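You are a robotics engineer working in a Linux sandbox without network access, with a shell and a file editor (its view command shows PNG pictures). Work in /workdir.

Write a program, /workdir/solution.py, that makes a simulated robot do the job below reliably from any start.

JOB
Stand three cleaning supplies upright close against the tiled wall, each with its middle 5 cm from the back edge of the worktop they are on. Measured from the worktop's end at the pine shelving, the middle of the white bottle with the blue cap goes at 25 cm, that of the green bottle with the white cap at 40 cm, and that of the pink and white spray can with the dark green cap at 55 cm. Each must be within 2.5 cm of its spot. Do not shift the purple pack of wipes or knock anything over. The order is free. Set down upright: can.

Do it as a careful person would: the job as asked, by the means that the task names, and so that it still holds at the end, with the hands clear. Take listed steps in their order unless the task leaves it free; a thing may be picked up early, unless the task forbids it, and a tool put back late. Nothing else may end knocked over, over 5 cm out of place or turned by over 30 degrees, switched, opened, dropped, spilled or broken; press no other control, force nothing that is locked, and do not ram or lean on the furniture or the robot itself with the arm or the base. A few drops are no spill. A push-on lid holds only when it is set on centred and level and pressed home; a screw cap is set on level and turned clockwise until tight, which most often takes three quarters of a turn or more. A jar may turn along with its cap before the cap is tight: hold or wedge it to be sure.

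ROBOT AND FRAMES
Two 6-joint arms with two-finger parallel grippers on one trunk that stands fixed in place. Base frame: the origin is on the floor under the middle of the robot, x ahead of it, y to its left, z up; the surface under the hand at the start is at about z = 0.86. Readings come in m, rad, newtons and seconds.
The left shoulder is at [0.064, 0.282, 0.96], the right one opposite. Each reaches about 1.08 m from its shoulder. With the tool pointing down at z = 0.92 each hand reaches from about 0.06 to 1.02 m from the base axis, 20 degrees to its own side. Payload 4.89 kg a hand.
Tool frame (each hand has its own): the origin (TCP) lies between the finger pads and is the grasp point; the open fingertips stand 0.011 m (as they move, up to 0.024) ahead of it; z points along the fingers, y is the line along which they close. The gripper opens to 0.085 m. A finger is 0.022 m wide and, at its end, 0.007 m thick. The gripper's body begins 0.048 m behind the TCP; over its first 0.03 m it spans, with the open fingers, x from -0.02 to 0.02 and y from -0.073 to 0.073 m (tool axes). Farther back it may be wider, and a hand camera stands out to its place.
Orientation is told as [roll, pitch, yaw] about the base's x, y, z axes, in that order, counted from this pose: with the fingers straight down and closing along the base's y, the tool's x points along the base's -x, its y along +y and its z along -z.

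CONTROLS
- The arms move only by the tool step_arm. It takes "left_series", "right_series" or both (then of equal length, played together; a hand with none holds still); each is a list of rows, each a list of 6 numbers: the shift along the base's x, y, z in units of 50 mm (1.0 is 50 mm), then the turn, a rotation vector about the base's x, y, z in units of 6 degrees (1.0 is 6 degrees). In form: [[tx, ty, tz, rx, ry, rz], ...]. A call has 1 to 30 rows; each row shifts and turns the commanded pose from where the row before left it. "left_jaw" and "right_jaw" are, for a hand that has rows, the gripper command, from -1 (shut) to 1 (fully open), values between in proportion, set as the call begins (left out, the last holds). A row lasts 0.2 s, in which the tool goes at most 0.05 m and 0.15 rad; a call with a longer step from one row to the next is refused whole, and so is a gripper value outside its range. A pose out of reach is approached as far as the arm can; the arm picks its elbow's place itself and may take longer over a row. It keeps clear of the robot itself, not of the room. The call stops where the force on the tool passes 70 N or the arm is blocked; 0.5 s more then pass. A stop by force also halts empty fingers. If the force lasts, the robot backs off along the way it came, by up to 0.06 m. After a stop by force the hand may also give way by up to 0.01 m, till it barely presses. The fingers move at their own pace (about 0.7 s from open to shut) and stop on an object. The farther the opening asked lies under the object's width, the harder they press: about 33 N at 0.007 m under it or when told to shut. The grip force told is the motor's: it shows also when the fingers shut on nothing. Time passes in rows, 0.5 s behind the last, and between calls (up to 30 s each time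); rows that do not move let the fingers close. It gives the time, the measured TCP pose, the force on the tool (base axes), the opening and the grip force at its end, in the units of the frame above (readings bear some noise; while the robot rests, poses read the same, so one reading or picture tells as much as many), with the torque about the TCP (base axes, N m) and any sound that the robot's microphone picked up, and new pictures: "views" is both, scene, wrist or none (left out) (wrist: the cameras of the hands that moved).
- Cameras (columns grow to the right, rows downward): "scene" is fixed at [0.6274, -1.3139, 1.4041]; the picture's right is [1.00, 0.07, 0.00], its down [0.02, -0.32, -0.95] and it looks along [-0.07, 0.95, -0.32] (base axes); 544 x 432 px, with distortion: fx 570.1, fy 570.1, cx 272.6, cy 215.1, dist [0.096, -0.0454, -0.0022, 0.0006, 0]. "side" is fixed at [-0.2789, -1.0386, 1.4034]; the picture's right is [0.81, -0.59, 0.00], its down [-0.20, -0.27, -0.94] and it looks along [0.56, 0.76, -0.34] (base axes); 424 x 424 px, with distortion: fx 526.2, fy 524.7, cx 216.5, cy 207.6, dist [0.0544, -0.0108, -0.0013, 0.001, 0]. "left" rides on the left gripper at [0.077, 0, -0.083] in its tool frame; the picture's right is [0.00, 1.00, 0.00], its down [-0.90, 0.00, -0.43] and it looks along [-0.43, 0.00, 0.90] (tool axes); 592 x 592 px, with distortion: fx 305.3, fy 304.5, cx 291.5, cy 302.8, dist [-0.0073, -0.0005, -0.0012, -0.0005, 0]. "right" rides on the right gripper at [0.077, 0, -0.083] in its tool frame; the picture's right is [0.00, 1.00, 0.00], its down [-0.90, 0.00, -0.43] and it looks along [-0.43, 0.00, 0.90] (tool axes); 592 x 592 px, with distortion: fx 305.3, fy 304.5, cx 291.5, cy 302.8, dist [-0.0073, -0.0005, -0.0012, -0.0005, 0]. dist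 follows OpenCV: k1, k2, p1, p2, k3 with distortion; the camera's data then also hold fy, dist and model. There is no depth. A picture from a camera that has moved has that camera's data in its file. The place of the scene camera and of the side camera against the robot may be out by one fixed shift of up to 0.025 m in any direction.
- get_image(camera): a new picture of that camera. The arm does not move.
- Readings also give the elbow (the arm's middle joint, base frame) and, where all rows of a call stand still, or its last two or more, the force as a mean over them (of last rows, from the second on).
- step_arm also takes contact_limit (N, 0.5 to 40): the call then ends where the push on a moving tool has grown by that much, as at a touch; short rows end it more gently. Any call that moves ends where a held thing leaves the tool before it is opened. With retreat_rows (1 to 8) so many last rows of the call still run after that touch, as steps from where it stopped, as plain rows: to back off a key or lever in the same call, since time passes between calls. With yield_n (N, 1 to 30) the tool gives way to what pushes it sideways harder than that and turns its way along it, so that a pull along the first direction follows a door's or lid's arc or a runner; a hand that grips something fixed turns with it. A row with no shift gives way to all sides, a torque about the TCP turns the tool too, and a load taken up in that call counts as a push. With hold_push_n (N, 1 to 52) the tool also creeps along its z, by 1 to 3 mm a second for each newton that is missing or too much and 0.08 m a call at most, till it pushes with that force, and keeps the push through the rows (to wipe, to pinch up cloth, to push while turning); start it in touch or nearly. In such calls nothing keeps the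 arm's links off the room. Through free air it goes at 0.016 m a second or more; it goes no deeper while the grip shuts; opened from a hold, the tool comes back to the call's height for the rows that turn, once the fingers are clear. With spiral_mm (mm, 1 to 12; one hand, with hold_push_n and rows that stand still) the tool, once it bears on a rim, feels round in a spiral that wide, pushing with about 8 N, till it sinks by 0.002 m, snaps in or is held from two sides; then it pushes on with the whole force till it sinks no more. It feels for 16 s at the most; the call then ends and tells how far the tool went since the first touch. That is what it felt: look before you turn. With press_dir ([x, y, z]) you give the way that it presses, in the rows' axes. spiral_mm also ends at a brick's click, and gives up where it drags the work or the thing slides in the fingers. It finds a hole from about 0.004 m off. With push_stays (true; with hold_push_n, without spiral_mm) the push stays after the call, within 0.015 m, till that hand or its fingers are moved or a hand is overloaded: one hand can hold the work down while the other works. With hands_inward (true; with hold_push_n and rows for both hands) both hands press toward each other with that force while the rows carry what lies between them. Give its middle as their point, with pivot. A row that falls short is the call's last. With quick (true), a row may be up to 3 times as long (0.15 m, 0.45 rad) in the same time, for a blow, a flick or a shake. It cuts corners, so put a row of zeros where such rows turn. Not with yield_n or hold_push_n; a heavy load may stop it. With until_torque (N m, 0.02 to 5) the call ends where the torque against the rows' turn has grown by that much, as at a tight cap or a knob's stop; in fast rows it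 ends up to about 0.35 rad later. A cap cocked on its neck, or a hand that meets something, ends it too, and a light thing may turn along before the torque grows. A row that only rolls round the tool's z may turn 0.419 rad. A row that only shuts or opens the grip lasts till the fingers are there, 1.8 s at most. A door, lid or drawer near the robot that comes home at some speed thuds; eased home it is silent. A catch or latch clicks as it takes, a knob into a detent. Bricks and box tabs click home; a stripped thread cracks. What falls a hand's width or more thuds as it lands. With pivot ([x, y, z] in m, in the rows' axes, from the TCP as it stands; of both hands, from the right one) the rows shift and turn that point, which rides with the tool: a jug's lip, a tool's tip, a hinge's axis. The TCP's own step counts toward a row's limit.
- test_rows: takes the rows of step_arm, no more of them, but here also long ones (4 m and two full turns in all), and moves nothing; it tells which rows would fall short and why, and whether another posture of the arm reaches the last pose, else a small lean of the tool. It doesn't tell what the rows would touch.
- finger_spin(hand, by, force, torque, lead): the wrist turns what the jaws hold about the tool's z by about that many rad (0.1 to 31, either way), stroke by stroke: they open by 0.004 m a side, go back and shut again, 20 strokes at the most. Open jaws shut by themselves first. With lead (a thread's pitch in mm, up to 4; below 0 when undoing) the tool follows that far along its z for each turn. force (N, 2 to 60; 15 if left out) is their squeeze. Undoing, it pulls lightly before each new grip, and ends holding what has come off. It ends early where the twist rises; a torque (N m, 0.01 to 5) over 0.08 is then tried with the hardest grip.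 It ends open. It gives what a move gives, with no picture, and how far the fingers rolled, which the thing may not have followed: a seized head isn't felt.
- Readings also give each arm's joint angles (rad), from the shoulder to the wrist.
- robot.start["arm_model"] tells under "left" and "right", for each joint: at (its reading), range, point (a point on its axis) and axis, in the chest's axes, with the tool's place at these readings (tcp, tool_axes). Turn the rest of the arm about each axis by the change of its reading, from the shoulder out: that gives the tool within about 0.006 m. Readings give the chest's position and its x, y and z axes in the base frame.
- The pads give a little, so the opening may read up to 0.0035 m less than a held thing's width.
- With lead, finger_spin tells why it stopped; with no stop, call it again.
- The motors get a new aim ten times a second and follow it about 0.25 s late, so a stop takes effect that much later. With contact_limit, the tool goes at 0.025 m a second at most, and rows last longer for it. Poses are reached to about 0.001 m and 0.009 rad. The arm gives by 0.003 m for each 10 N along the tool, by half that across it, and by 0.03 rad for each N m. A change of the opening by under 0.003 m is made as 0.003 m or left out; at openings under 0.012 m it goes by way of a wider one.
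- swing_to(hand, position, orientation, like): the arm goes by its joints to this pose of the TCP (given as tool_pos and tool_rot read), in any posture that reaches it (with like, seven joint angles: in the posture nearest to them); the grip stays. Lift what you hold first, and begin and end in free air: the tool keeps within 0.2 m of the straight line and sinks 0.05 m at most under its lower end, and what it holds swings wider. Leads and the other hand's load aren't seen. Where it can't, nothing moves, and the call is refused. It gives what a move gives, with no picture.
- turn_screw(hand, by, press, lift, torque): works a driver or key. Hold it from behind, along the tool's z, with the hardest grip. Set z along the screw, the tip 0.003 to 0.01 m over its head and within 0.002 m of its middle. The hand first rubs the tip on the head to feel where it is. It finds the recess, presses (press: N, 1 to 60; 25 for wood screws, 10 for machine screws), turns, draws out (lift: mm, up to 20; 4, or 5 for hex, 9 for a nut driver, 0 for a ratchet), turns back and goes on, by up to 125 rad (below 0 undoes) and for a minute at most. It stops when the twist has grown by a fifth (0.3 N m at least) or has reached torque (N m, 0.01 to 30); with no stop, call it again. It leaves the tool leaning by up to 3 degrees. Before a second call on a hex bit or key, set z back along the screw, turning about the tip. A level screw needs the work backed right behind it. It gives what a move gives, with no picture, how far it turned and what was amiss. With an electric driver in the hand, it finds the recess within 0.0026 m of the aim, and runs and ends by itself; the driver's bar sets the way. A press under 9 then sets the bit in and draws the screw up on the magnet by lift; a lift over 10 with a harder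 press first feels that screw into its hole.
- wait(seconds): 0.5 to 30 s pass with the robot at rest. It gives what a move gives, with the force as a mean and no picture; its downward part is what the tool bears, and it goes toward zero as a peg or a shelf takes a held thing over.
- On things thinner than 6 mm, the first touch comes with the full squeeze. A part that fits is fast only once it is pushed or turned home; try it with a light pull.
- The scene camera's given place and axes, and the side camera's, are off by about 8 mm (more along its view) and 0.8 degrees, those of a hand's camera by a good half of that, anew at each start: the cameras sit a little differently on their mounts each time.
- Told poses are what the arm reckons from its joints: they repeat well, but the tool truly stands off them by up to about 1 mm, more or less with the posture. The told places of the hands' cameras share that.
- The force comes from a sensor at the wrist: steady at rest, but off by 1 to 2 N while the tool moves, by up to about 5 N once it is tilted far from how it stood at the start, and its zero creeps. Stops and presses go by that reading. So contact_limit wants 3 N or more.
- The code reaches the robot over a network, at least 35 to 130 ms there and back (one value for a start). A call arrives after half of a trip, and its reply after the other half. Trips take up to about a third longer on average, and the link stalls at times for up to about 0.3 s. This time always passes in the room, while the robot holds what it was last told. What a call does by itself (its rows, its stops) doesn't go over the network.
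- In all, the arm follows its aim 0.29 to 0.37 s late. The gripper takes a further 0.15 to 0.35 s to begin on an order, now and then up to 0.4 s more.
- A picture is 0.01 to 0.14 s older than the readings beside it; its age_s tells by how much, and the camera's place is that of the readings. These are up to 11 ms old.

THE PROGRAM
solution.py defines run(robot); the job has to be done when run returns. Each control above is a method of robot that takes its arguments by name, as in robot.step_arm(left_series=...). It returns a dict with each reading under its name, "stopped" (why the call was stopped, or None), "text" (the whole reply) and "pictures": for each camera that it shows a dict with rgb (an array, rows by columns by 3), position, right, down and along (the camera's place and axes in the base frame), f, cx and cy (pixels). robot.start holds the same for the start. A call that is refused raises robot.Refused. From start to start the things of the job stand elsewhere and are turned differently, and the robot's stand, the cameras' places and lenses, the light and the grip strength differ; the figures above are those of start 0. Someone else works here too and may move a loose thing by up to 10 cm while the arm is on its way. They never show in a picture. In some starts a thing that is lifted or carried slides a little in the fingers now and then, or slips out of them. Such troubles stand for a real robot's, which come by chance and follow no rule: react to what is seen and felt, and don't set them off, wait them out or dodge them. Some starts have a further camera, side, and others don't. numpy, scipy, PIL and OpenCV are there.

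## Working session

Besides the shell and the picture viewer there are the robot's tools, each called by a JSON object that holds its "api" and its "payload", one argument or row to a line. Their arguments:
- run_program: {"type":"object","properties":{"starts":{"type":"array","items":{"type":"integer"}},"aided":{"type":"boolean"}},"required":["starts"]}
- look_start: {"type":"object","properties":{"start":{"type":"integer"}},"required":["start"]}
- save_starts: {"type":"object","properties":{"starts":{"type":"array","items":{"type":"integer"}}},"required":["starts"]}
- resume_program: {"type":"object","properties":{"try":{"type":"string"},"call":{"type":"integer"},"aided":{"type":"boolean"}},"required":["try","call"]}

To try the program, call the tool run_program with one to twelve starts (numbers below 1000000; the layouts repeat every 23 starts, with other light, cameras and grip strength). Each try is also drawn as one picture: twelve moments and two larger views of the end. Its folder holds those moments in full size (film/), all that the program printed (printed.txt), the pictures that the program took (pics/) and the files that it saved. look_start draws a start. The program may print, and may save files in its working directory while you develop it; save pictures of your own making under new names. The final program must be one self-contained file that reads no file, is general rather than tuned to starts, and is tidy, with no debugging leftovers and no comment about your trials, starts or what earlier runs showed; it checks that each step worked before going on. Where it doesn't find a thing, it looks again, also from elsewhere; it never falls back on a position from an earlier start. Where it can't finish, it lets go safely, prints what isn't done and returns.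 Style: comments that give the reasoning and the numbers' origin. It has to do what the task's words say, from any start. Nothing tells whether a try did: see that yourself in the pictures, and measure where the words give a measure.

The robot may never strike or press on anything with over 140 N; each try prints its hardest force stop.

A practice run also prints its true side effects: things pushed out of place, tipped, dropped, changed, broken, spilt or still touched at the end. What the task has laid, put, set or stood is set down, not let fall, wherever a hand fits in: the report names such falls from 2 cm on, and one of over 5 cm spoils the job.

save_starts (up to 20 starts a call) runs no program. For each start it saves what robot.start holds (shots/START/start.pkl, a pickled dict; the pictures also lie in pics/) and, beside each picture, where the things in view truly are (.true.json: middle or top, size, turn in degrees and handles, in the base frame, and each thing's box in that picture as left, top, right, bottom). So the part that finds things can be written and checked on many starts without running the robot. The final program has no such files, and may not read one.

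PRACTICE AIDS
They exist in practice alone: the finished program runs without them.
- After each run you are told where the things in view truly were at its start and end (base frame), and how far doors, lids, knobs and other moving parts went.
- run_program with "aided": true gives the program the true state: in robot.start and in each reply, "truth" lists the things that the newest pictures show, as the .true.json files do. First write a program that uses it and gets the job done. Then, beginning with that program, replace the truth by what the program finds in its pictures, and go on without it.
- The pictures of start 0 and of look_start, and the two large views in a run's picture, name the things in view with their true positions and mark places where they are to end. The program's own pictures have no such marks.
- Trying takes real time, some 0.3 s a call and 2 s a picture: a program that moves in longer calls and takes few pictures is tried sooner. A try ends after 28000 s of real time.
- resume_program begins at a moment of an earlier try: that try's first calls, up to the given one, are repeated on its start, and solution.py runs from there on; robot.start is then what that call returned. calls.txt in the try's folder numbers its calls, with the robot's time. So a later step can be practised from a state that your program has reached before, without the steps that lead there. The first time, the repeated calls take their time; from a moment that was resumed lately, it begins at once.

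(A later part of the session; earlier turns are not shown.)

{"api": "run_program", "payload": {
  "starts": [126,127,130,131],
  "aided": true
}}

```text
start 126: the program ran to its end; ended at 487 s after 216 calls; force stops 0; side effects: washing up liquid tipped; picture: runs/015_start126/film.png
truly, at the start (base frame, m): cream cleaner middle [0.441, 0.379, 0.963], turned 0.0 degrees; kitchen unit worktop top [0.591, -0.253, 0.86], turned -90.0 degrees; washing-up liquid middle [0.452, 0.19, 0.972], turned 0.0 degrees; air freshener can middle [0.325, -0.037, 0.957], turned 12.0 degrees; pack of floor wipes middle [0.286, -0.304, 0.886], turned 7.0 degrees; cream cleaner flip lid middle [0.441, 0.379, 1.07], turned to -0.0 degrees (shut 0.0, open 150.0); sponge middle [0.53, -0.22, 0.876]; lid middle [0.325, -0.037, 1.05], turned 12.0 degrees; towel roll middle [0.616, 0.48, 1.051]; wooden scrubbing brush middle [0.54, 0.23, 0.907], turned 0.0 degrees; nail brush middle [0.615, -0.03, 0.877], turned 88.0 degrees; steel scourer middle [0.64, -0.28, 0.877]; spray arm middle [0.545, -0.02, 0.868], turned 84.0 degrees; sign slider middle [0.592, 0.523, 1.278], slid to 0.0 (shut 0.0, open 0.058); vinegar mister button middle [0.703, 0.37, 0.981], slid to -0.0 (shut 0.0, open 0.004); vinegar mister cap middle [0.703, 0.37, 0.978], turned -70.0 degrees
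truly, at the end (base frame, m): cream cleaner middle [0.441, 0.379, 0.963], turned 0.0 degrees; kitchen unit worktop top [0.591, -0.253, 0.86], turned -90.0 degrees; washing-up liquid middle [0.277, 0.349, 0.885], turned 5.0 degrees; air freshener can middle [0.325, -0.037, 0.957], turned 12.0 degrees; pack of floor wipes middle [0.286, -0.304, 0.886], turned 7.0 degrees; cream cleaner flip lid middle [0.441, 0.379, 1.07], turned to -0.0 degrees (shut 0.0, open 150.0); wooden scrubbing brush middle [0.54, 0.23, 0.907], turned 0.0 degrees; sesame jar middle [0.582, 0.518, 1.544], turned -90.0 degrees; towel roll middle [0.616, 0.48, 1.051]; lid middle [0.325, -0.037, 1.05], turned 12.0 degrees; dishwasher door middle [0.331, 0.7, 0.987], turned to 89.0 degrees (shut 0.0, open 89.0); sign slider middle [0.592, 0.523, 1.278], slid to 0.0 (shut 0.0, open 0.058); dishwasher sign middle [0.621, 0.528, 1.278], turned 0.0 degrees; vinegar mister button middle [0.703, 0.37, 0.981], slid to -0.0 (shut 0.0, open 0.004); vinegar mister cap middle [0.703, 0.37, 0.978], turned -70.0 degrees
truly, parts that move: cream cleaner flip lid turns from 0 (shut) to 150 (open) degrees: -0 at the start, -0 to -0 on the way, -0 at the end; sign slider slides from 0 (shut) to 58 (open) mm: 0 at the start, 0 to 0 on the way, 0 at the end; vinegar mister button slides from 0 (shut) to 4 (open) mm: -0 at the start, -0 to -0 on the way, -0 at the end; water mister button slides from 0 (shut) to 4 (open) mm: -0 at the start, -0 to -0 on the way, -0 at the end; soap mister button slides from 0 (shut) to 4 (open) mm: -0 at the start, -0 to -0 on the way, -0 at the end; top kitchen unit drawer slides from 0 (shut) to 655 (open) mm: 0 at the start, 0 to 0 on the way, 0 at the end; second kitchen unit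 drawer slides from 0 (shut) to 655 (open) mm: 0 at the start, 0 to 0 on the way, 0 at the end; dishwasher door turns from 0 (shut) to 89 (open) degrees: 89 at the start, 89 to 89 on the way, 89 at the end
room 0.992 0.393 -0.3
green r h120 t55 w0 yaw -11 op85 ->[0.05 0.4 ] 
  DROP d0.23 a0.43
green l h25 t100 w1 yaw -47 op85 ->[0.23 0.38] DRAG
  lies [0.092 0.478 0.023] -47  0
green l h100 t102 w1 yaw -49 op85 ->[0.64 0.31] lying
  lies [0.15  0.459 0.023] -49  0
green r h100 t52 w1 yaw 92 op85 ->[0.05 0.4 ] 
  lies [0.639 0.201 0.031] 92  11
The green bottle needs another try: it is not where it was.
green r h100 t52 w1 yaw 92 op85 ->[0.05 0.4 ] 
  lies [0.705 0.209 0.023] 92  0
  stop t=280 stopped in row 9 (right hand): the held thing left the tool; the comma
The green bottle needs another try: it slipped out of the fingers.
green r h100 t52 w1 yaw 86 op85 ->[0.05 0.4 ] 
  lies [0.703 0.141 0.023] 86  0
The green bottle needs another try: it is not where it was.
green r h100 t52 w1 yaw 85 op85 ->[0.05 0.4 ] 
  lies [0.704 0.14  0.023] 85  0
  stop t=369 stopped in row 12 (right hand): the held thing left the tool; the comm
The green bottle needs another try: it slipped out of the fingers.
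green r h100 t52 w1 yaw 93 op85 ->[0.05 0.4 ] 
  lies [0.72  0.116 0.023] 93  0
  stop t=426 stopped in row 6 (right hand): the held thing left the tool; the comma
The green bottle needs another try: it slipped out of the fingers.
green r h100 t78 w1 yaw 88 op85 ->[0.64 0.31] lying
  lies [0.717 0.049 0.033] 88  6
  stop t=480 stopped in row 6 (right hand): the held thing left the tool; the comma
The green bottle needs another try: it slipped out of the fingers.
Not done: the white bottle was not found.
Not done: the green bottle was not found.
Not done: the spray can was not found.
clock 487 real 493 pics 77

start 127: the program ran to its end; ended at 964 s after 359 calls; force stops 0; side effects: washing up liquid tipped; polish aerosol was dropped, not set down; picture: runs/015_start127/film.png
truly, at the start (base frame, m): cream cleaner middle [0.551, 0.404, 0.963], turned 0.0 degrees; kitchen unit worktop top [0.641, -0.203, 0.86], turned -90.0 degrees; washing-up liquid middle [0.376, 0.124, 0.972], turned 0.0 degrees; air freshener can middle [0.387, 0.021, 0.957], turned 129.0 degrees; pack of floor wipes middle [0.334, -0.153, 0.886], turned -42.0 degrees; cream cleaner flip lid middle [0.551, 0.404, 1.07], turned to -0.0 degrees (shut 0.0, open 150.0); sponge middle [0.58, -0.17, 0.876]; lid middle [0.387, 0.021, 1.05], turned 129.0 degrees; towel roll middle [0.666, 0.53, 1.051]; sign slider middle [0.642, 0.573, 1.278], slid to 0.0 (shut 0.0, open 0.058); dishwasher sign middle [0.671, 0.578, 1.278], turned 0.0 degrees; vinegar bowl middle [0.6, -0.34, 0.894], turned 0.0 degrees; steel scourer middle [0.69, -0.23, 0.877]; wooden scrubbing brush middle [0.59, 0.28, 0.907], turned 0.0 degrees; vinegar mister button middle [0.753, 0.42, 0.981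], slid to -0.0 (shut 0.0, open 0.004); vinegar mister cap middle [0.753, 0.42, 0.978], turned -70.0 degrees
truly, at the end (base frame, m): cream cleaner middle [0.401, 0.095, 0.963], turned -2.0 degrees; kitchen unit worktop top [0.641, -0.203, 0.86], turned -90.0 degrees; washing-up liquid middle [0.966, -0.153, 0.885], turned 28.0 degrees; air freshener can middle [0.82, 0.181, 0.957], turned -169.0 degrees; pack of floor wipes middle [0.334, -0.153, 0.886], turned -42.0 degrees; lid middle [0.82, 0.181, 1.05], turned -169.0 degrees; water mister button middle [0.784, 0.371, 0.981], slid to -0.0 (shut 0.0, open 0.004); water mister cap middle [0.784, 0.371, 0.978], turned -70.0 degrees; nail brush middle [0.665, 0.02, 0.877], turned 88.0 degrees; vinegar mister button middle [0.753, 0.42, 0.981], slid to -0.0 (shut 0.0, open 0.004); vinegar mister cap middle [0.753, 0.42, 0.978], turned -70.0 degrees; soap mister button middle [0.8, 0.428, 0.981], slid to -0.0 (shut 0.0, open 0.004); soap mister cap middle [0.8, 0.428, 0.978], turned -70.0 degrees; water mister middle [0.784, 0.371, 0.915], turned -70.0 degrees; tablet jar middle [0.892, 0.384, 0.933], turned 0.0 degrees; wooden scrubbing brush middle [0.59, 0.28, 0.907], turned 0.0 degrees
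truly, parts that move: cream cleaner flip lid turns from 0 (shut) to 150 (open) degrees: -0 at the start, -0 to -0 on the way, -0 at the end; sign slider slides from 0 (shut) to 58 (open) mm: 0 at the start, 0 to 0 on the way, 0 at the end; vinegar mister button slides from 0 (shut) to 4 (open) mm: -0 at the start, -0 to -0 on the way, -0 at the end; water mister button slides from 0 (shut) to 4 (open) mm: -0 at the start, -0 to -0 on the way, -0 at the end; soap mister button slides from 0 (shut) to 4 (open) mm: -0 at the start, -0 to -0 on the way, -0 at the end; sesame jar clip turns from 0 (shut) to 80 (open) degrees: -0 at the start, -0 to -0 on the way, -0 at the end; top kitchen unit drawer slides from 0 (shut) to 655 (open) mm: 0 at the start, 0 to 0 on the way, 0 at the end; second kitchen unit drawer slides from 0 (shut) to 655 (open) mm: 0 at the start, 0 to 0 on the way, 0 at the end
room 1.040 0.447 0.1
green r h120 t55 w0 yaw 0 op85 ->[0.05 0.4 ] 
  DROP d0.15 a0.51
spray r h135 t56 w0 yaw 0 op85 ->[0.05 0.55] 
  DROP d0.24 a0.29
white l h145 t47 w1 yaw 85 op85 ->[0.64 0.35] 
white l h145 t47 w0 yaw -68 op85 ->[0.64 0.2 ] 
white l h140 t55 w0 yaw 57 op85 ->[0.64 0.42] 
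white l h140 t55 w0 yaw 0 op85 ->[0.64 0.35] 
white l h145 t47 w0 yaw 1 op85 ->[0.64 0.27] 
white l h145 t47 w0 yaw 1 op85 ->[0.64 0.42] 
white l h140 t55 w0 yaw 0 op85 ->[0.64 0.35] 
white l h145 t47 w0 yaw 2 op85 ->[0.64 0.27] 
white l h145 t47 w0 yaw 1 op85 ->[0.64 0.42] 
white l h140 t55 w0 yaw 1 op85 ->[0.64 0.35] 
Not done: the white bottle stands 600 mm from its spot.
Not done: the green bottle was not found.
Not done: the spray can stands 331 mm from its spot.
clock 964 real 1232 pics 146

start 130: the program ran to its end; ended at 837 s after 366 calls; force stops 0; side effects: cream cleaner tipped; polish aerosol tipped; polish aerosol was dropped, not set down; picture: runs/015_start130/film.png
truly, at the start (base frame, m): cream cleaner middle [0.409, 0.117, 0.963], turned 0.0 degrees; kitchen unit worktop top [0.591, -0.303, 0.86], turned -90.0 degrees; washing-up liquid middle [0.269, -0.114, 0.972], turned 0.0 degrees; air freshener can middle [0.457, -0.173, 0.957], turned 29.0 degrees; pack of floor wipes middle [0.332, -0.801, 0.886], turned -100.0 degrees; cream cleaner flip lid middle [0.409, 0.117, 1.07], turned to -0.0 degrees (shut 0.0, open 150.0); lid middle [0.457, -0.173, 1.05], turned 29.0 degrees; wooden scrubbing brush middle [0.54, 0.18, 0.907], turned 0.0 degrees; sponge middle [0.53, -0.27, 0.876]; steel scourer middle [0.64, -0.33, 0.877]; vinegar bowl middle [0.55, -0.44, 0.894], turned 0.0 degrees; nail brush middle [0.615, -0.08, 0.877], turned 88.0 degrees; spray arm middle [0.545, -0.07, 0.868], turned 84.0 degrees; water jug middle [0.78, -0.44, 0.965], turned -160.0 degrees; water mister button middle [0.734, 0.271, 0.981], slid to -0.0 (shut 0.0, open 0.004); water mister cap middle [0.734, 0.271, 0.978], turned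 -70.0 degrees
truly, at the end (base frame, m): cream cleaner middle [0.347, 0.196, 0.883], turned 4.0 degrees; kitchen unit worktop top [0.591, -0.303, 0.86], turned -90.0 degrees; washing-up liquid middle [0.94, -0.055, 0.972], turned -4.0 degrees; air freshener can middle [0.775, -0.339, 0.888], turned -102.0 degrees; pack of floor wipes middle [0.332, -0.801, 0.886], turned -100.0 degrees; sesame jar middle [0.582, 0.468, 1.544], turned -90.0 degrees; sign slider middle [0.592, 0.473, 1.278], slid to 0.0 (shut 0.0, open 0.058); semolina jar middle [0.562, 0.598, 1.539], turned -92.0 degrees; dishwasher sign middle [0.621, 0.478, 1.278], turned 0.0 degrees
truly, parts that move: cream cleaner flip lid turns from 0 (shut) to 150 (open) degrees: -0 at the start, -0 to -0 on the way, 0 at the end; water mister button slides from 0 (shut) to 4 (open) mm: -0 at the start, -0 to -0 on the way, -0 at the end; sign slider slides from 0 (shut) to 58 (open) mm: 0 at the start, 0 to 0 on the way, 0 at the end; vinegar mister button slides from 0 (shut) to 4 (open) mm: -0 at the start, -0 to -0 on the way, -0 at the end; soap mister button slides from 0 (shut) to 4 (open) mm: -0 at the start, -0 to -0 on the way, -0 at the end; top kitchen unit drawer slides from 0 (shut) to 655 (open) mm: 0 at the start, 0 to 0 on the way, 0 at the end; second kitchen unit drawer slides from 0 (shut) to 655 (open) mm: 0 at the start, 0 to 0 on the way, 0 at the end
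s another try: the right arm was stopped: stopped in row 7 (right hand): the held thing left the tool; the commanded pose is now the measured one.
white l h25 t100 w1 yaw -74 op85 ->[0.32 0.41] DRAG
  lies [0.245 0.56  0.023] -74  0
white l h100 t90 w1 yaw -74 op85 ->[0.64 0.38] lying
  lies [0.287 0.518 0.023] -74  0
  stop t=160 stopped in row 4 (left hand): the held thing left the tool; the comman
  stop t=161 stopped in row 4 (left hand): the held thing left the tool; the comman
The white bottle needs another try: it slipped out of the fingers.
white l h100 t90 w1 yaw -74 op85 ->[0.64 0.38] lying
  lies [0.285 0.518 0.023] -74  0
white r h100 t52 w1 yaw 89 op85 ->[0.05 0.25] 
  lies [0.639 0.272 0.023] 89  0
  stop t=305 stopped in row 7 (right hand): the held thing left the tool; the comma
The white bottle needs another try: it slipped out of the fingers.
white l h112 t58 w1 yaw -146 op85 ->[0.05 0.25] 
  lies [0.328 0.307 0.023] -146  0
  stop t=377 stopped in row 7 (left hand): the held thing left the tool; the comman
The white bottle needs another try: it slipped out of the fingers.
white r h100 t90 w1 yaw -1 op85 ->[0.64 0.31] lying
  lies [0.2   0.314 0.023] -1  0
  slid h108 b6 t88
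white r h100 t52 w1 yaw 89 op85 ->[0.05 0.25] 
  lies [0.641 0.199 0.023] 89  0
  stop t=504 stopped in row 5 (right hand): the held thing left the tool; the comma
The white bottle needs another try: it slipped out of the fingers.
white r h100 t52 w1 yaw 92 op85 ->[0.05 0.25] 
  lies [0.65  0.199 0.023] 92  0
  stop t=560 stopped in row 7 (right hand): the held thing left the tool; the comma
The white bottle needs another try: it slipped out of the fingers.
white r h100 t52 w1 yaw 91 op85 ->[0.05 0.25] 
  lies [0.649 0.196 0.023] 91  0
  stop t=618 stopped in row 5 (right hand): the held thing left the tool; the comma
The white bottle needs another try: it slipped out of the fingers.
spray r h135 t56 w0 yaw -59 op85 ->[0.05 0.55] 
  DROP d0.16 a0.44
green l h125 t47 w0 yaw -4 op85 ->[0.05 0.4 ] 
  DROP d0.15 a0.36
  stop t=729 stopped in row 8 (left hand): the held thing left the tool; the comman
The green bottle needs another try: the left arm was stopped: stopped in row 8 (left hand): the held thing left the tool; the commanded pose is now the measured one.
green l h125 t47 w0 yaw -4 op85 ->[0.05 0.4 ] 
Not done: the white bottle lies on its side.
Done: the green bottle stands 1 mm from its spot.
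Not done: the spray can lies on its side.
clock 837 real 864 pics 134

start 131: the program ran to its end; ended at 990 s after 422 calls; force stops 0; side effects: none; picture: runs/015_start131/film.png
truly, at the start (base frame, m): cream cleaner middle [0.504, 0.146, 0.963], turned 0.0 degrees; kitchen unit worktop top [0.641, -0.203, 0.86], turned -90.0 degrees; washing-up liquid middle [0.286, -0.027, 0.972], turned 0.0 degrees; air freshener can middle [0.379, 0.028, 0.957], turned 91.0 degrees; pack of floor wipes middle [0.303, -0.534, 0.886], turned 91.0 degrees; cream cleaner flip lid middle [0.504, 0.146, 1.07], turned to -0.0 degrees (shut 0.0, open 150.0); lid middle [0.379, 0.028, 1.05], turned 91.0 degrees; wooden scrubbing brush middle [0.59, 0.28, 0.907], turned 0.0 degrees; sponge middle [0.58, -0.17, 0.876]; water mister button middle [0.784, 0.371, 0.981], slid to -0.0 (shut 0.0, open 0.004); vinegar bowl middle [0.6, -0.34, 0.894], turned 0.0 degrees; water mister cap middle [0.784, 0.371, 0.978], turned -70.0 degrees; spray arm middle [0.595, 0.03, 0.868], turned 84.0 degrees; vinegar mister cap middle [0.753, 0.42, 0.978], turned -70.0 degrees; towel roll middle [0.666, 0.53, 1.051]; nail brush middle [0.665, 0.02, 0.877], turned 88.0 degrees
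truly, at the end (base frame, m): cream cleaner middle [0.991, 0.192, 0.963], turned 34.0 degrees; kitchen unit worktop top [0.641, -0.203, 0.86], turned -90.0 degrees; washing-up liquid middle [0.987, 0.042, 0.972], turned 98.0 degrees; air freshener can middle [0.988, -0.108, 0.957], turned 89.0 degrees; pack of floor wipes middle [0.303, -0.534, 0.886], turned 91.0 degrees; sesame jar middle [0.632, 0.568, 1.544], turned -90.0 degrees
truly, parts that move: cream cleaner flip lid turns from 0 (shut) to 150 (open) degrees: -0 at the start, -0 to -0 on the way, -0 at the end; water mister button slides from 0 (shut) to 4 (open) mm: -0 at the start, -0 to -0 on the way, -0 at the end; sign slider slides from 0 (shut) to 58 (open) mm: 0 at the start, 0 to 0 on the way, 0 at the end; soap mister button slides from 0 (shut) to 4 (open) mm: -0 at the start, -0 to -0 on the way, -0 at the end; vinegar mister button slides from 0 (shut) to 4 (open) mm: -0 at the start, -0 to -0 on the way, -0 at the end; top kitchen unit drawer slides from 0 (shut) to 655 (open) mm: 0 at the start, 0 to 0 on the way, 0 at the end; second kitchen unit drawer slides from 0 (shut) to 655 (open) mm: 0 at the start, 0 to 0 on the way, 0 at the end; left kitchen unit cupboard door turns from 0 (shut) to 94 (open) degrees: 0 at the start, 0 to 0 on the way, 0 at the end
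room 1.045 0.442 -0.2
green l h125 t47 w0 yaw 0 op85 ->[0.05 0.4 ] 
  DROP d0.23 a0.45
green l h200 t-90 w1 yaw -50 op55 ->[0.18 0.48] DRAG
  lies [0.204 0.359 0.023] 129  0
green l h112 t52 w1 yaw 129 op85 ->[0.05 0.4 ] 
  lies [0.25  0.397 0.023] 129  0
white l h145 t47 w0 yaw 2 op85 ->[0.05 0.25] 
  DROP d0.23 a0.41
white l h60 t90 w0 yaw -1 op69 ->[0.32 0.46] DRAG
  lies [0.178 0.414 0.04 ] -1 E 0
white r h100 t90 w0 yaw -2 op85 ->[0.64 0.31] lying
  lies [0.205 0.465 0.04 ] -2 E 0
white l h112 t58 w0 yaw 90 op85 ->[0.05 0.25] 
  lies [0.641 0.216 0.04 ] 90 E 0
green l h200 t-90 w1 yaw -11 op55 ->[0.05 0.41] DRAG
  lies [0.123 0.346 0.023] 168  0
green r h112 t58 w1 yaw 168 op85 ->[0.64 0.76] lying
  lies [0.162 0.391 0.023] 168  0
green r h100 t52 w1 yaw 89 op85 ->[0.05 0.4 ] 
  lies [0.639 0.649 0.023] 89  0
spray r h135 t56 w0 yaw 0 op85 ->[0.05 0.55] 
  DROP d0.19 a0.45
spray l h25 t110 w1 yaw -30 op81 ->[0.25 0.45] DRAG
  lies [0.093 0.502 0.028] -30  0
spray r h100 t115 w1 yaw -30 op85 ->[0.64 0.53] lying
  lies [0.15  0.5   0.028] -30  0
spray r h100 t52 w1 yaw 89 op85 ->[0.05 0.55] 
  lies [0.626 0.471 0.028] 89  0
Done: the white bottle stands 1 mm from its spot.
Done: the green bottle stands 3 mm from its spot.
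Done: the spray can stands 2 mm from its spot.
clock 990 real 984 pics 158
```

```bash
cd /workdir; ls; ls runs; wc -l src/*; cat src/a_head.py
```

```text
build.sh
draw.py
ds.py
ed.py
kin.py
lg.sh
mkcases.py
mkfit.py
mont.py
ov.py
pics
runs
shots
showlog.py
solution.py
sp.py
src
src_v11
src_v13
start0
t1.py
tcal.py
tcol.py
tdbg.py
tdrag.py
tfind.py
tfing.py
thand.py
tjob.py
tlie.py
tlie2.py
tmaps.py
tmount.py
tmoved.py
tortho.py
tplan.py
tr.py
troom.py
tshape.py
tshape2.py
tshow.py
tslides.py
tstage.py
ttrack.py
twatch.py
tyaw.py
vis.py
003_start3
004_start9
005_start0
006_start0
007_start1
007_start10
007_start2
007_start4
007_start5
007_start6
007_start7
007_start8
008_start14
008_start15
009_start46
010_start12
010_start13
010_start17
010_start20
010_start46
010_start9
011_start46
011_start49
011_start55
011_start57
012_start72
012_start78
012_start80
012_start81
012_start82
012_start86
013_start105
013_start106
013_start109
013_start111
013_start113
013_start114
013_start92
013_start94
013_start97
013_start98
014_start115
014_start116
014_start119
014_start122
014_start123
014_start125
015_start126
015_start127
015_start130
015_start131
  251 src/a_head.py
  327 src/b_see.py
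  395 src/c_plan.py
  106 src/d_body.py
  280 src/e_job.py
   62 src/x_aided.py
   16 src/x_collect.py
   53 src/x_offsets.py
   28 src/y_drop.py
   50 src/z_dev.py
 1568 total
"""Stand three cleaning supplies in a row against the tiled wall.

The hand cameras find the worktop's back edge and end, and the supplies by fitting their outlines.
Each supply is gripped by its body with the tool tilted forward (pointing straight down, the arms
don't reach the wall), carried along a path that was checked against a model of the room, lowered
until it touches, let go and measured again.

Units are metres and radians. A tool pose is (x, y, z, tilt, yaw): the fingers point `tilt` away
from straight down toward the heading `yaw`, and always close along a level line.
"""
import itertools
from contextlib import suppress
from dataclasses import dataclass, replace
from functools import cache, partial

import cv2
import numpy as np
from scipy.optimize import minimize
from scipy.spatial.distance import cdist
from scipy.spatial.transform import Rotation

UP = np.array([0.0, 0.0, 1.0])
DEG = np.pi / 180
HANDS = ("left", "right")

# From the job and the robot's description.
WORKTOP_Z = 0.86
SPOT_DEPTH = 0.05
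FULL_OPENING = 0.085

# The furniture's sizes, measured in hand-camera pictures. They hang on the worktop's corner at the
# wall and the shelving, which is looked for at every start.
WORKTOP_DEPTH = 0.80
WORKTOP_LENGTH = 1.30
SHELVING_DEPTH = 0.497
PLATE_Z = 0.797  # the plate that the arms stand on, just in front of the worktop


class Trouble(Exception):
    """A step did not work out; the job looks again and goes on from what it then sees."""


def wrap(angle):
    return (angle + np.pi) % (2 * np.pi) - np.pi


def heading(yaw):
    return np.array([np.cos(yaw), np.sin(yaw), 0.0])


def shifted(pose, shift):
    return pose + np.r_[shift, 0, 0]


def tool_axes(pose):
    """The tool's x, y and z as the columns of a matrix, for one pose or an array of them."""
    tilt, yaw = pose[..., 3], pose[..., 4]
    st, ct, sy, cy = np.sin(tilt), np.cos(tilt), np.sin(yaw), np.cos(yaw)
    rows = [[-ct * cy, -sy, st * cy], [-ct * sy, cy, st * sy], [-st, 0 * st, -ct]]
    return np.stack([np.stack(row, -1) for row in rows], -2)


# ---------------------------------------------------------------------------------------------
# The supplies and the room
# ---------------------------------------------------------------------------------------------

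FINE_CIRCLE = np.array([(np.cos(a), np.sin(a), 1) for a in np.arange(0, 360, 5) * DEG])
CIRCLE = FINE_CIRCLE[::3]


@dataclass(frozen=True, eq=False)
class Supply:
    """A supply's spot and shape. A ring is (height, half of the wide side, half of the thin side),
    read off close-up pictures."""
    name: str
    spot: float  # its middle's distance from the worktop's end
    body: tuple  # rings
    cap: tuple  # rings
    colours: tuple  # all but white, which each of them has
    cap_colour: str
    telltale: tuple  # the colour that gives it away, and the height of that colour's middle
    grips: tuple  # (height, tilt in degrees) that keep the gripper's body clear of it, best first

    @property
    def height(self):
        return self.cap[-1][0]

    def half_widths(self, height):
        rings = np.array(self.body + self.cap)
        return tuple(np.interp(height, rings[:, 0], rings[:, k]) for k in (1, 2))

    @property
    def is_round(self):
        return self.body[0][1] == self.body[0][2]


WHITE = Supply(
    "white bottle", 0.25,
    body=((0, .039, .022), (.148, .040, .023), (.172, .029, .020), (.189, .019, .019)),
    cap=((.189, .019, .019), (.215, .019, .019)),
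    colours=("blue",), cap_colour="blue", telltale=("blue", .203),
    grips=((.14, 55), (.145, 47), (.135, 63), (.16, 38), (.172, 27)))
GREEN = Supply(
    "green bottle", 0.40,
    body=((0, .0345, .0215), (.030, .0355, .0225), (.062, .033, .021), (.100, .0365, .023),
          (.125, .0365, .023), (.145, .0315, .021), (.196, .013, .013)),
    cap=((.196, .015, .015), (.212, .015, .015), (.213, .0085, .0085), (.226, .0085, .0085)),
    colours=("green",), cap_colour="white", telltale=("green", .11),
    grips=((.12, 55), (.125, 47), (.12, 63), (.14, 37)))
CAN = Supply(
    "spray can", 0.55,
    body=((0, .028, .028), (.164, .028, .028)),
    cap=((.164, .0275, .0275), (.210, .0265, .0265), (.216, .020, .020)),
    colours=("pink", "teal"), cap_colour="teal", telltale=("teal", .19),
    grips=((.135, 56), (.135, 63), (.138, 49)))
SUPPLIES = (WHITE, GREEN, CAN)


@dataclass(frozen=True, eq=False)
class Placement:
    """Where a supply is: its foot's middle, and its wide side, thin side and axis as columns."""
    supply: Supply
    foot: np.ndarray
    axes: np.ndarray

    @classmethod
    def standing(cls, supply, x, y, yaw, level=WORKTOP_Z):
        axes = np.column_stack([heading(yaw), heading(yaw + np.pi / 2), UP])
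        return cls(supply, np.array([x, y, level]), axes)

    @classmethod
    def lying(cls, supply, x, y, yaw, level=WORKTOP_Z, on_edge=False):
        """On its flat side or its narrow edge, with its middle over (x, y) and its cap toward `yaw`."""
        middle = np.array([x, y, level + max(ring[1 if on_edge else 2] for ring in supply.body)])
        across = heading(yaw + np.pi / 2)
        axes = np.column_stack([*((UP, -across) if on_edge else (across, UP)), heading(yaw)])
        return cls(supply, middle - heading(yaw) * supply.height / 2, axes)

    @property
    def upright(self):
        return self.axes[2, 2] > 0.9

    @property
    def on_edge(self):
        return abs(self.axes[2, 0]) > 0.5

    @property
    def middle(self):
        return self.at(self.supply.height / 2)

    @property
    def yaw(self):
        way = self.axes[:, 0 if self.upright else 2]
        return np.arctan2(way[1], way[0])

    def at(self, height):
        return self.foot + height * self.axes[:, 2]

    def turned(self, turn, pivot):
        """The placement turned about a point by a rotation vector."""
        matrix = Rotation.from_rotvec(turn).as_matrix()
        return Placement(self.supply, pivot + matrix @ (self.foot - pivot), matrix @ self.axes)

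    def distance(self, other):
        """How far the foot or the top is from the other placement's, whichever is farther."""
        return max(np.linalg.norm(self.at(h) - other.at(h)) for h in (0, self.supply.height))

    def surface(self, rings, circle=CIRCLE):
        """Points round each of the rings."""
        oval = np.sign(circle) * abs(circle) ** 0.7  # the bottles are boxier than an ellipse
        local = np.array([(oval if wide > thin else circle) * (wide, thin, height)
                          for height, wide, thin in rings])
        return self.foot + local.reshape(-1, 3) @ self.axes.T

    def spheres(self):
        """Two rows of spheres (x, y, z, radius) that fill the shape, for clearance checks."""
        heights = np.linspace(0.02, self.supply.height - 0.012, 9)
        wide, thin = self.supply.half_widths(heights)
        rows = [np.column_stack([side * (wide - thin), 0 * wide, heights]) for side in (-1, 1)]
        return np.column_stack([self.foot + np.vstack(rows) @ self.axes.T, np.tile(thin, 2)])


@dataclass(frozen=True, eq=False)
class Grasp:
    """How a supply sits in the hand: the TCP is `height` over its foot and `back` short of its
    axis, and the tool is tilted by `tilt` when the supply is upright."""
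    supply: Supply
    height: float
    back: float
    tilt: float
    across_wide: bool = False

    @property
    def width(self):
        return 2 * self.supply.half_widths(self.height)[0 if self.across_wide else 1]

    def in_tool(self):
        axis = -np.array([np.sin(self.tilt), 0, np.cos(self.tilt)])
        away = np.array([-np.cos(self.tilt), 0, np.sin(self.tilt)])
        wide = np.cross(axis, away) if self.across_wide else away
        axes = np.column_stack([wide, np.cross(axis, wide), axis])
        return Placement(self.supply, self.back * away - self.height * axis, axes)

    def held_at(self, pose):
        """Where the supply is when the tool has that pose."""
        inside, axes = self.in_tool(), tool_axes(pose)
        return Placement(self.supply, pose[:3] + axes @ inside.foot, axes @ inside.axes)

    def pose(self, placement, yaw):
        """The tool's pose, with that yaw, that holds the supply at a placement."""
        axis = placement.axes[:, 2]
        pose = np.array([0, 0, 0, self.tilt - np.arctan2(axis @ heading(yaw), axis[2]), yaw])
        return shifted(pose, placement.foot - tool_axes(pose) @ self.in_tool().foot)


@dataclass(frozen=True)
class Room:
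    """The worktop's corner at the wall and the shelving, and the heading that faces the wall."""
    x: float
    y: float
    yaw: float

    def local(self, points):
        """Points as (distance from the back edge, distance from the end, height over the top)."""
        offset = points - np.array([self.x, self.y, WORKTOP_Z])
        return offset @ self._axes()

    def point(self, depth, along, height=0.0):
        local = np.stack(np.broadcast_arrays(depth, along, height), -1)
        return np.array([self.x, self.y, WORKTOP_Z]) + local @ self._axes().T

    def _axes(self):
        return np.column_stack([-heading(self.yaw), heading(self.yaw - np.pi / 2), UP])

    def bears(self, placement):
        """Whether there is something under a supply's middle at its level."""
        depth, along, height = self.local(placement.middle)
        if height > 0:
            return 0.01 < depth < WORKTOP_DEPTH and 0 < along < WORKTOP_LENGTH
        return depth > WORKTOP_DEPTH and (abs(placement.middle[:2]) < (0.2, 0.45)).all()

    def drop(self, placement):
        """How far a supply's lowest point is over the worktop, or over the plate in front of it."""
        level = WORKTOP_Z if self.local(placement.middle)[0] < WORKTOP_DEPTH else PLATE_Z
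        return placement.surface(placement.supply.body + placement.supply.cap)[:, 2].min() - level

    def off_spot(self, placement):
        """How far a supply is from standing on its spot."""
        if not placement.upright:
            return np.inf
        return np.linalg.norm(placement.foot - self.point(SPOT_DEPTH, placement.supply.spot))
```

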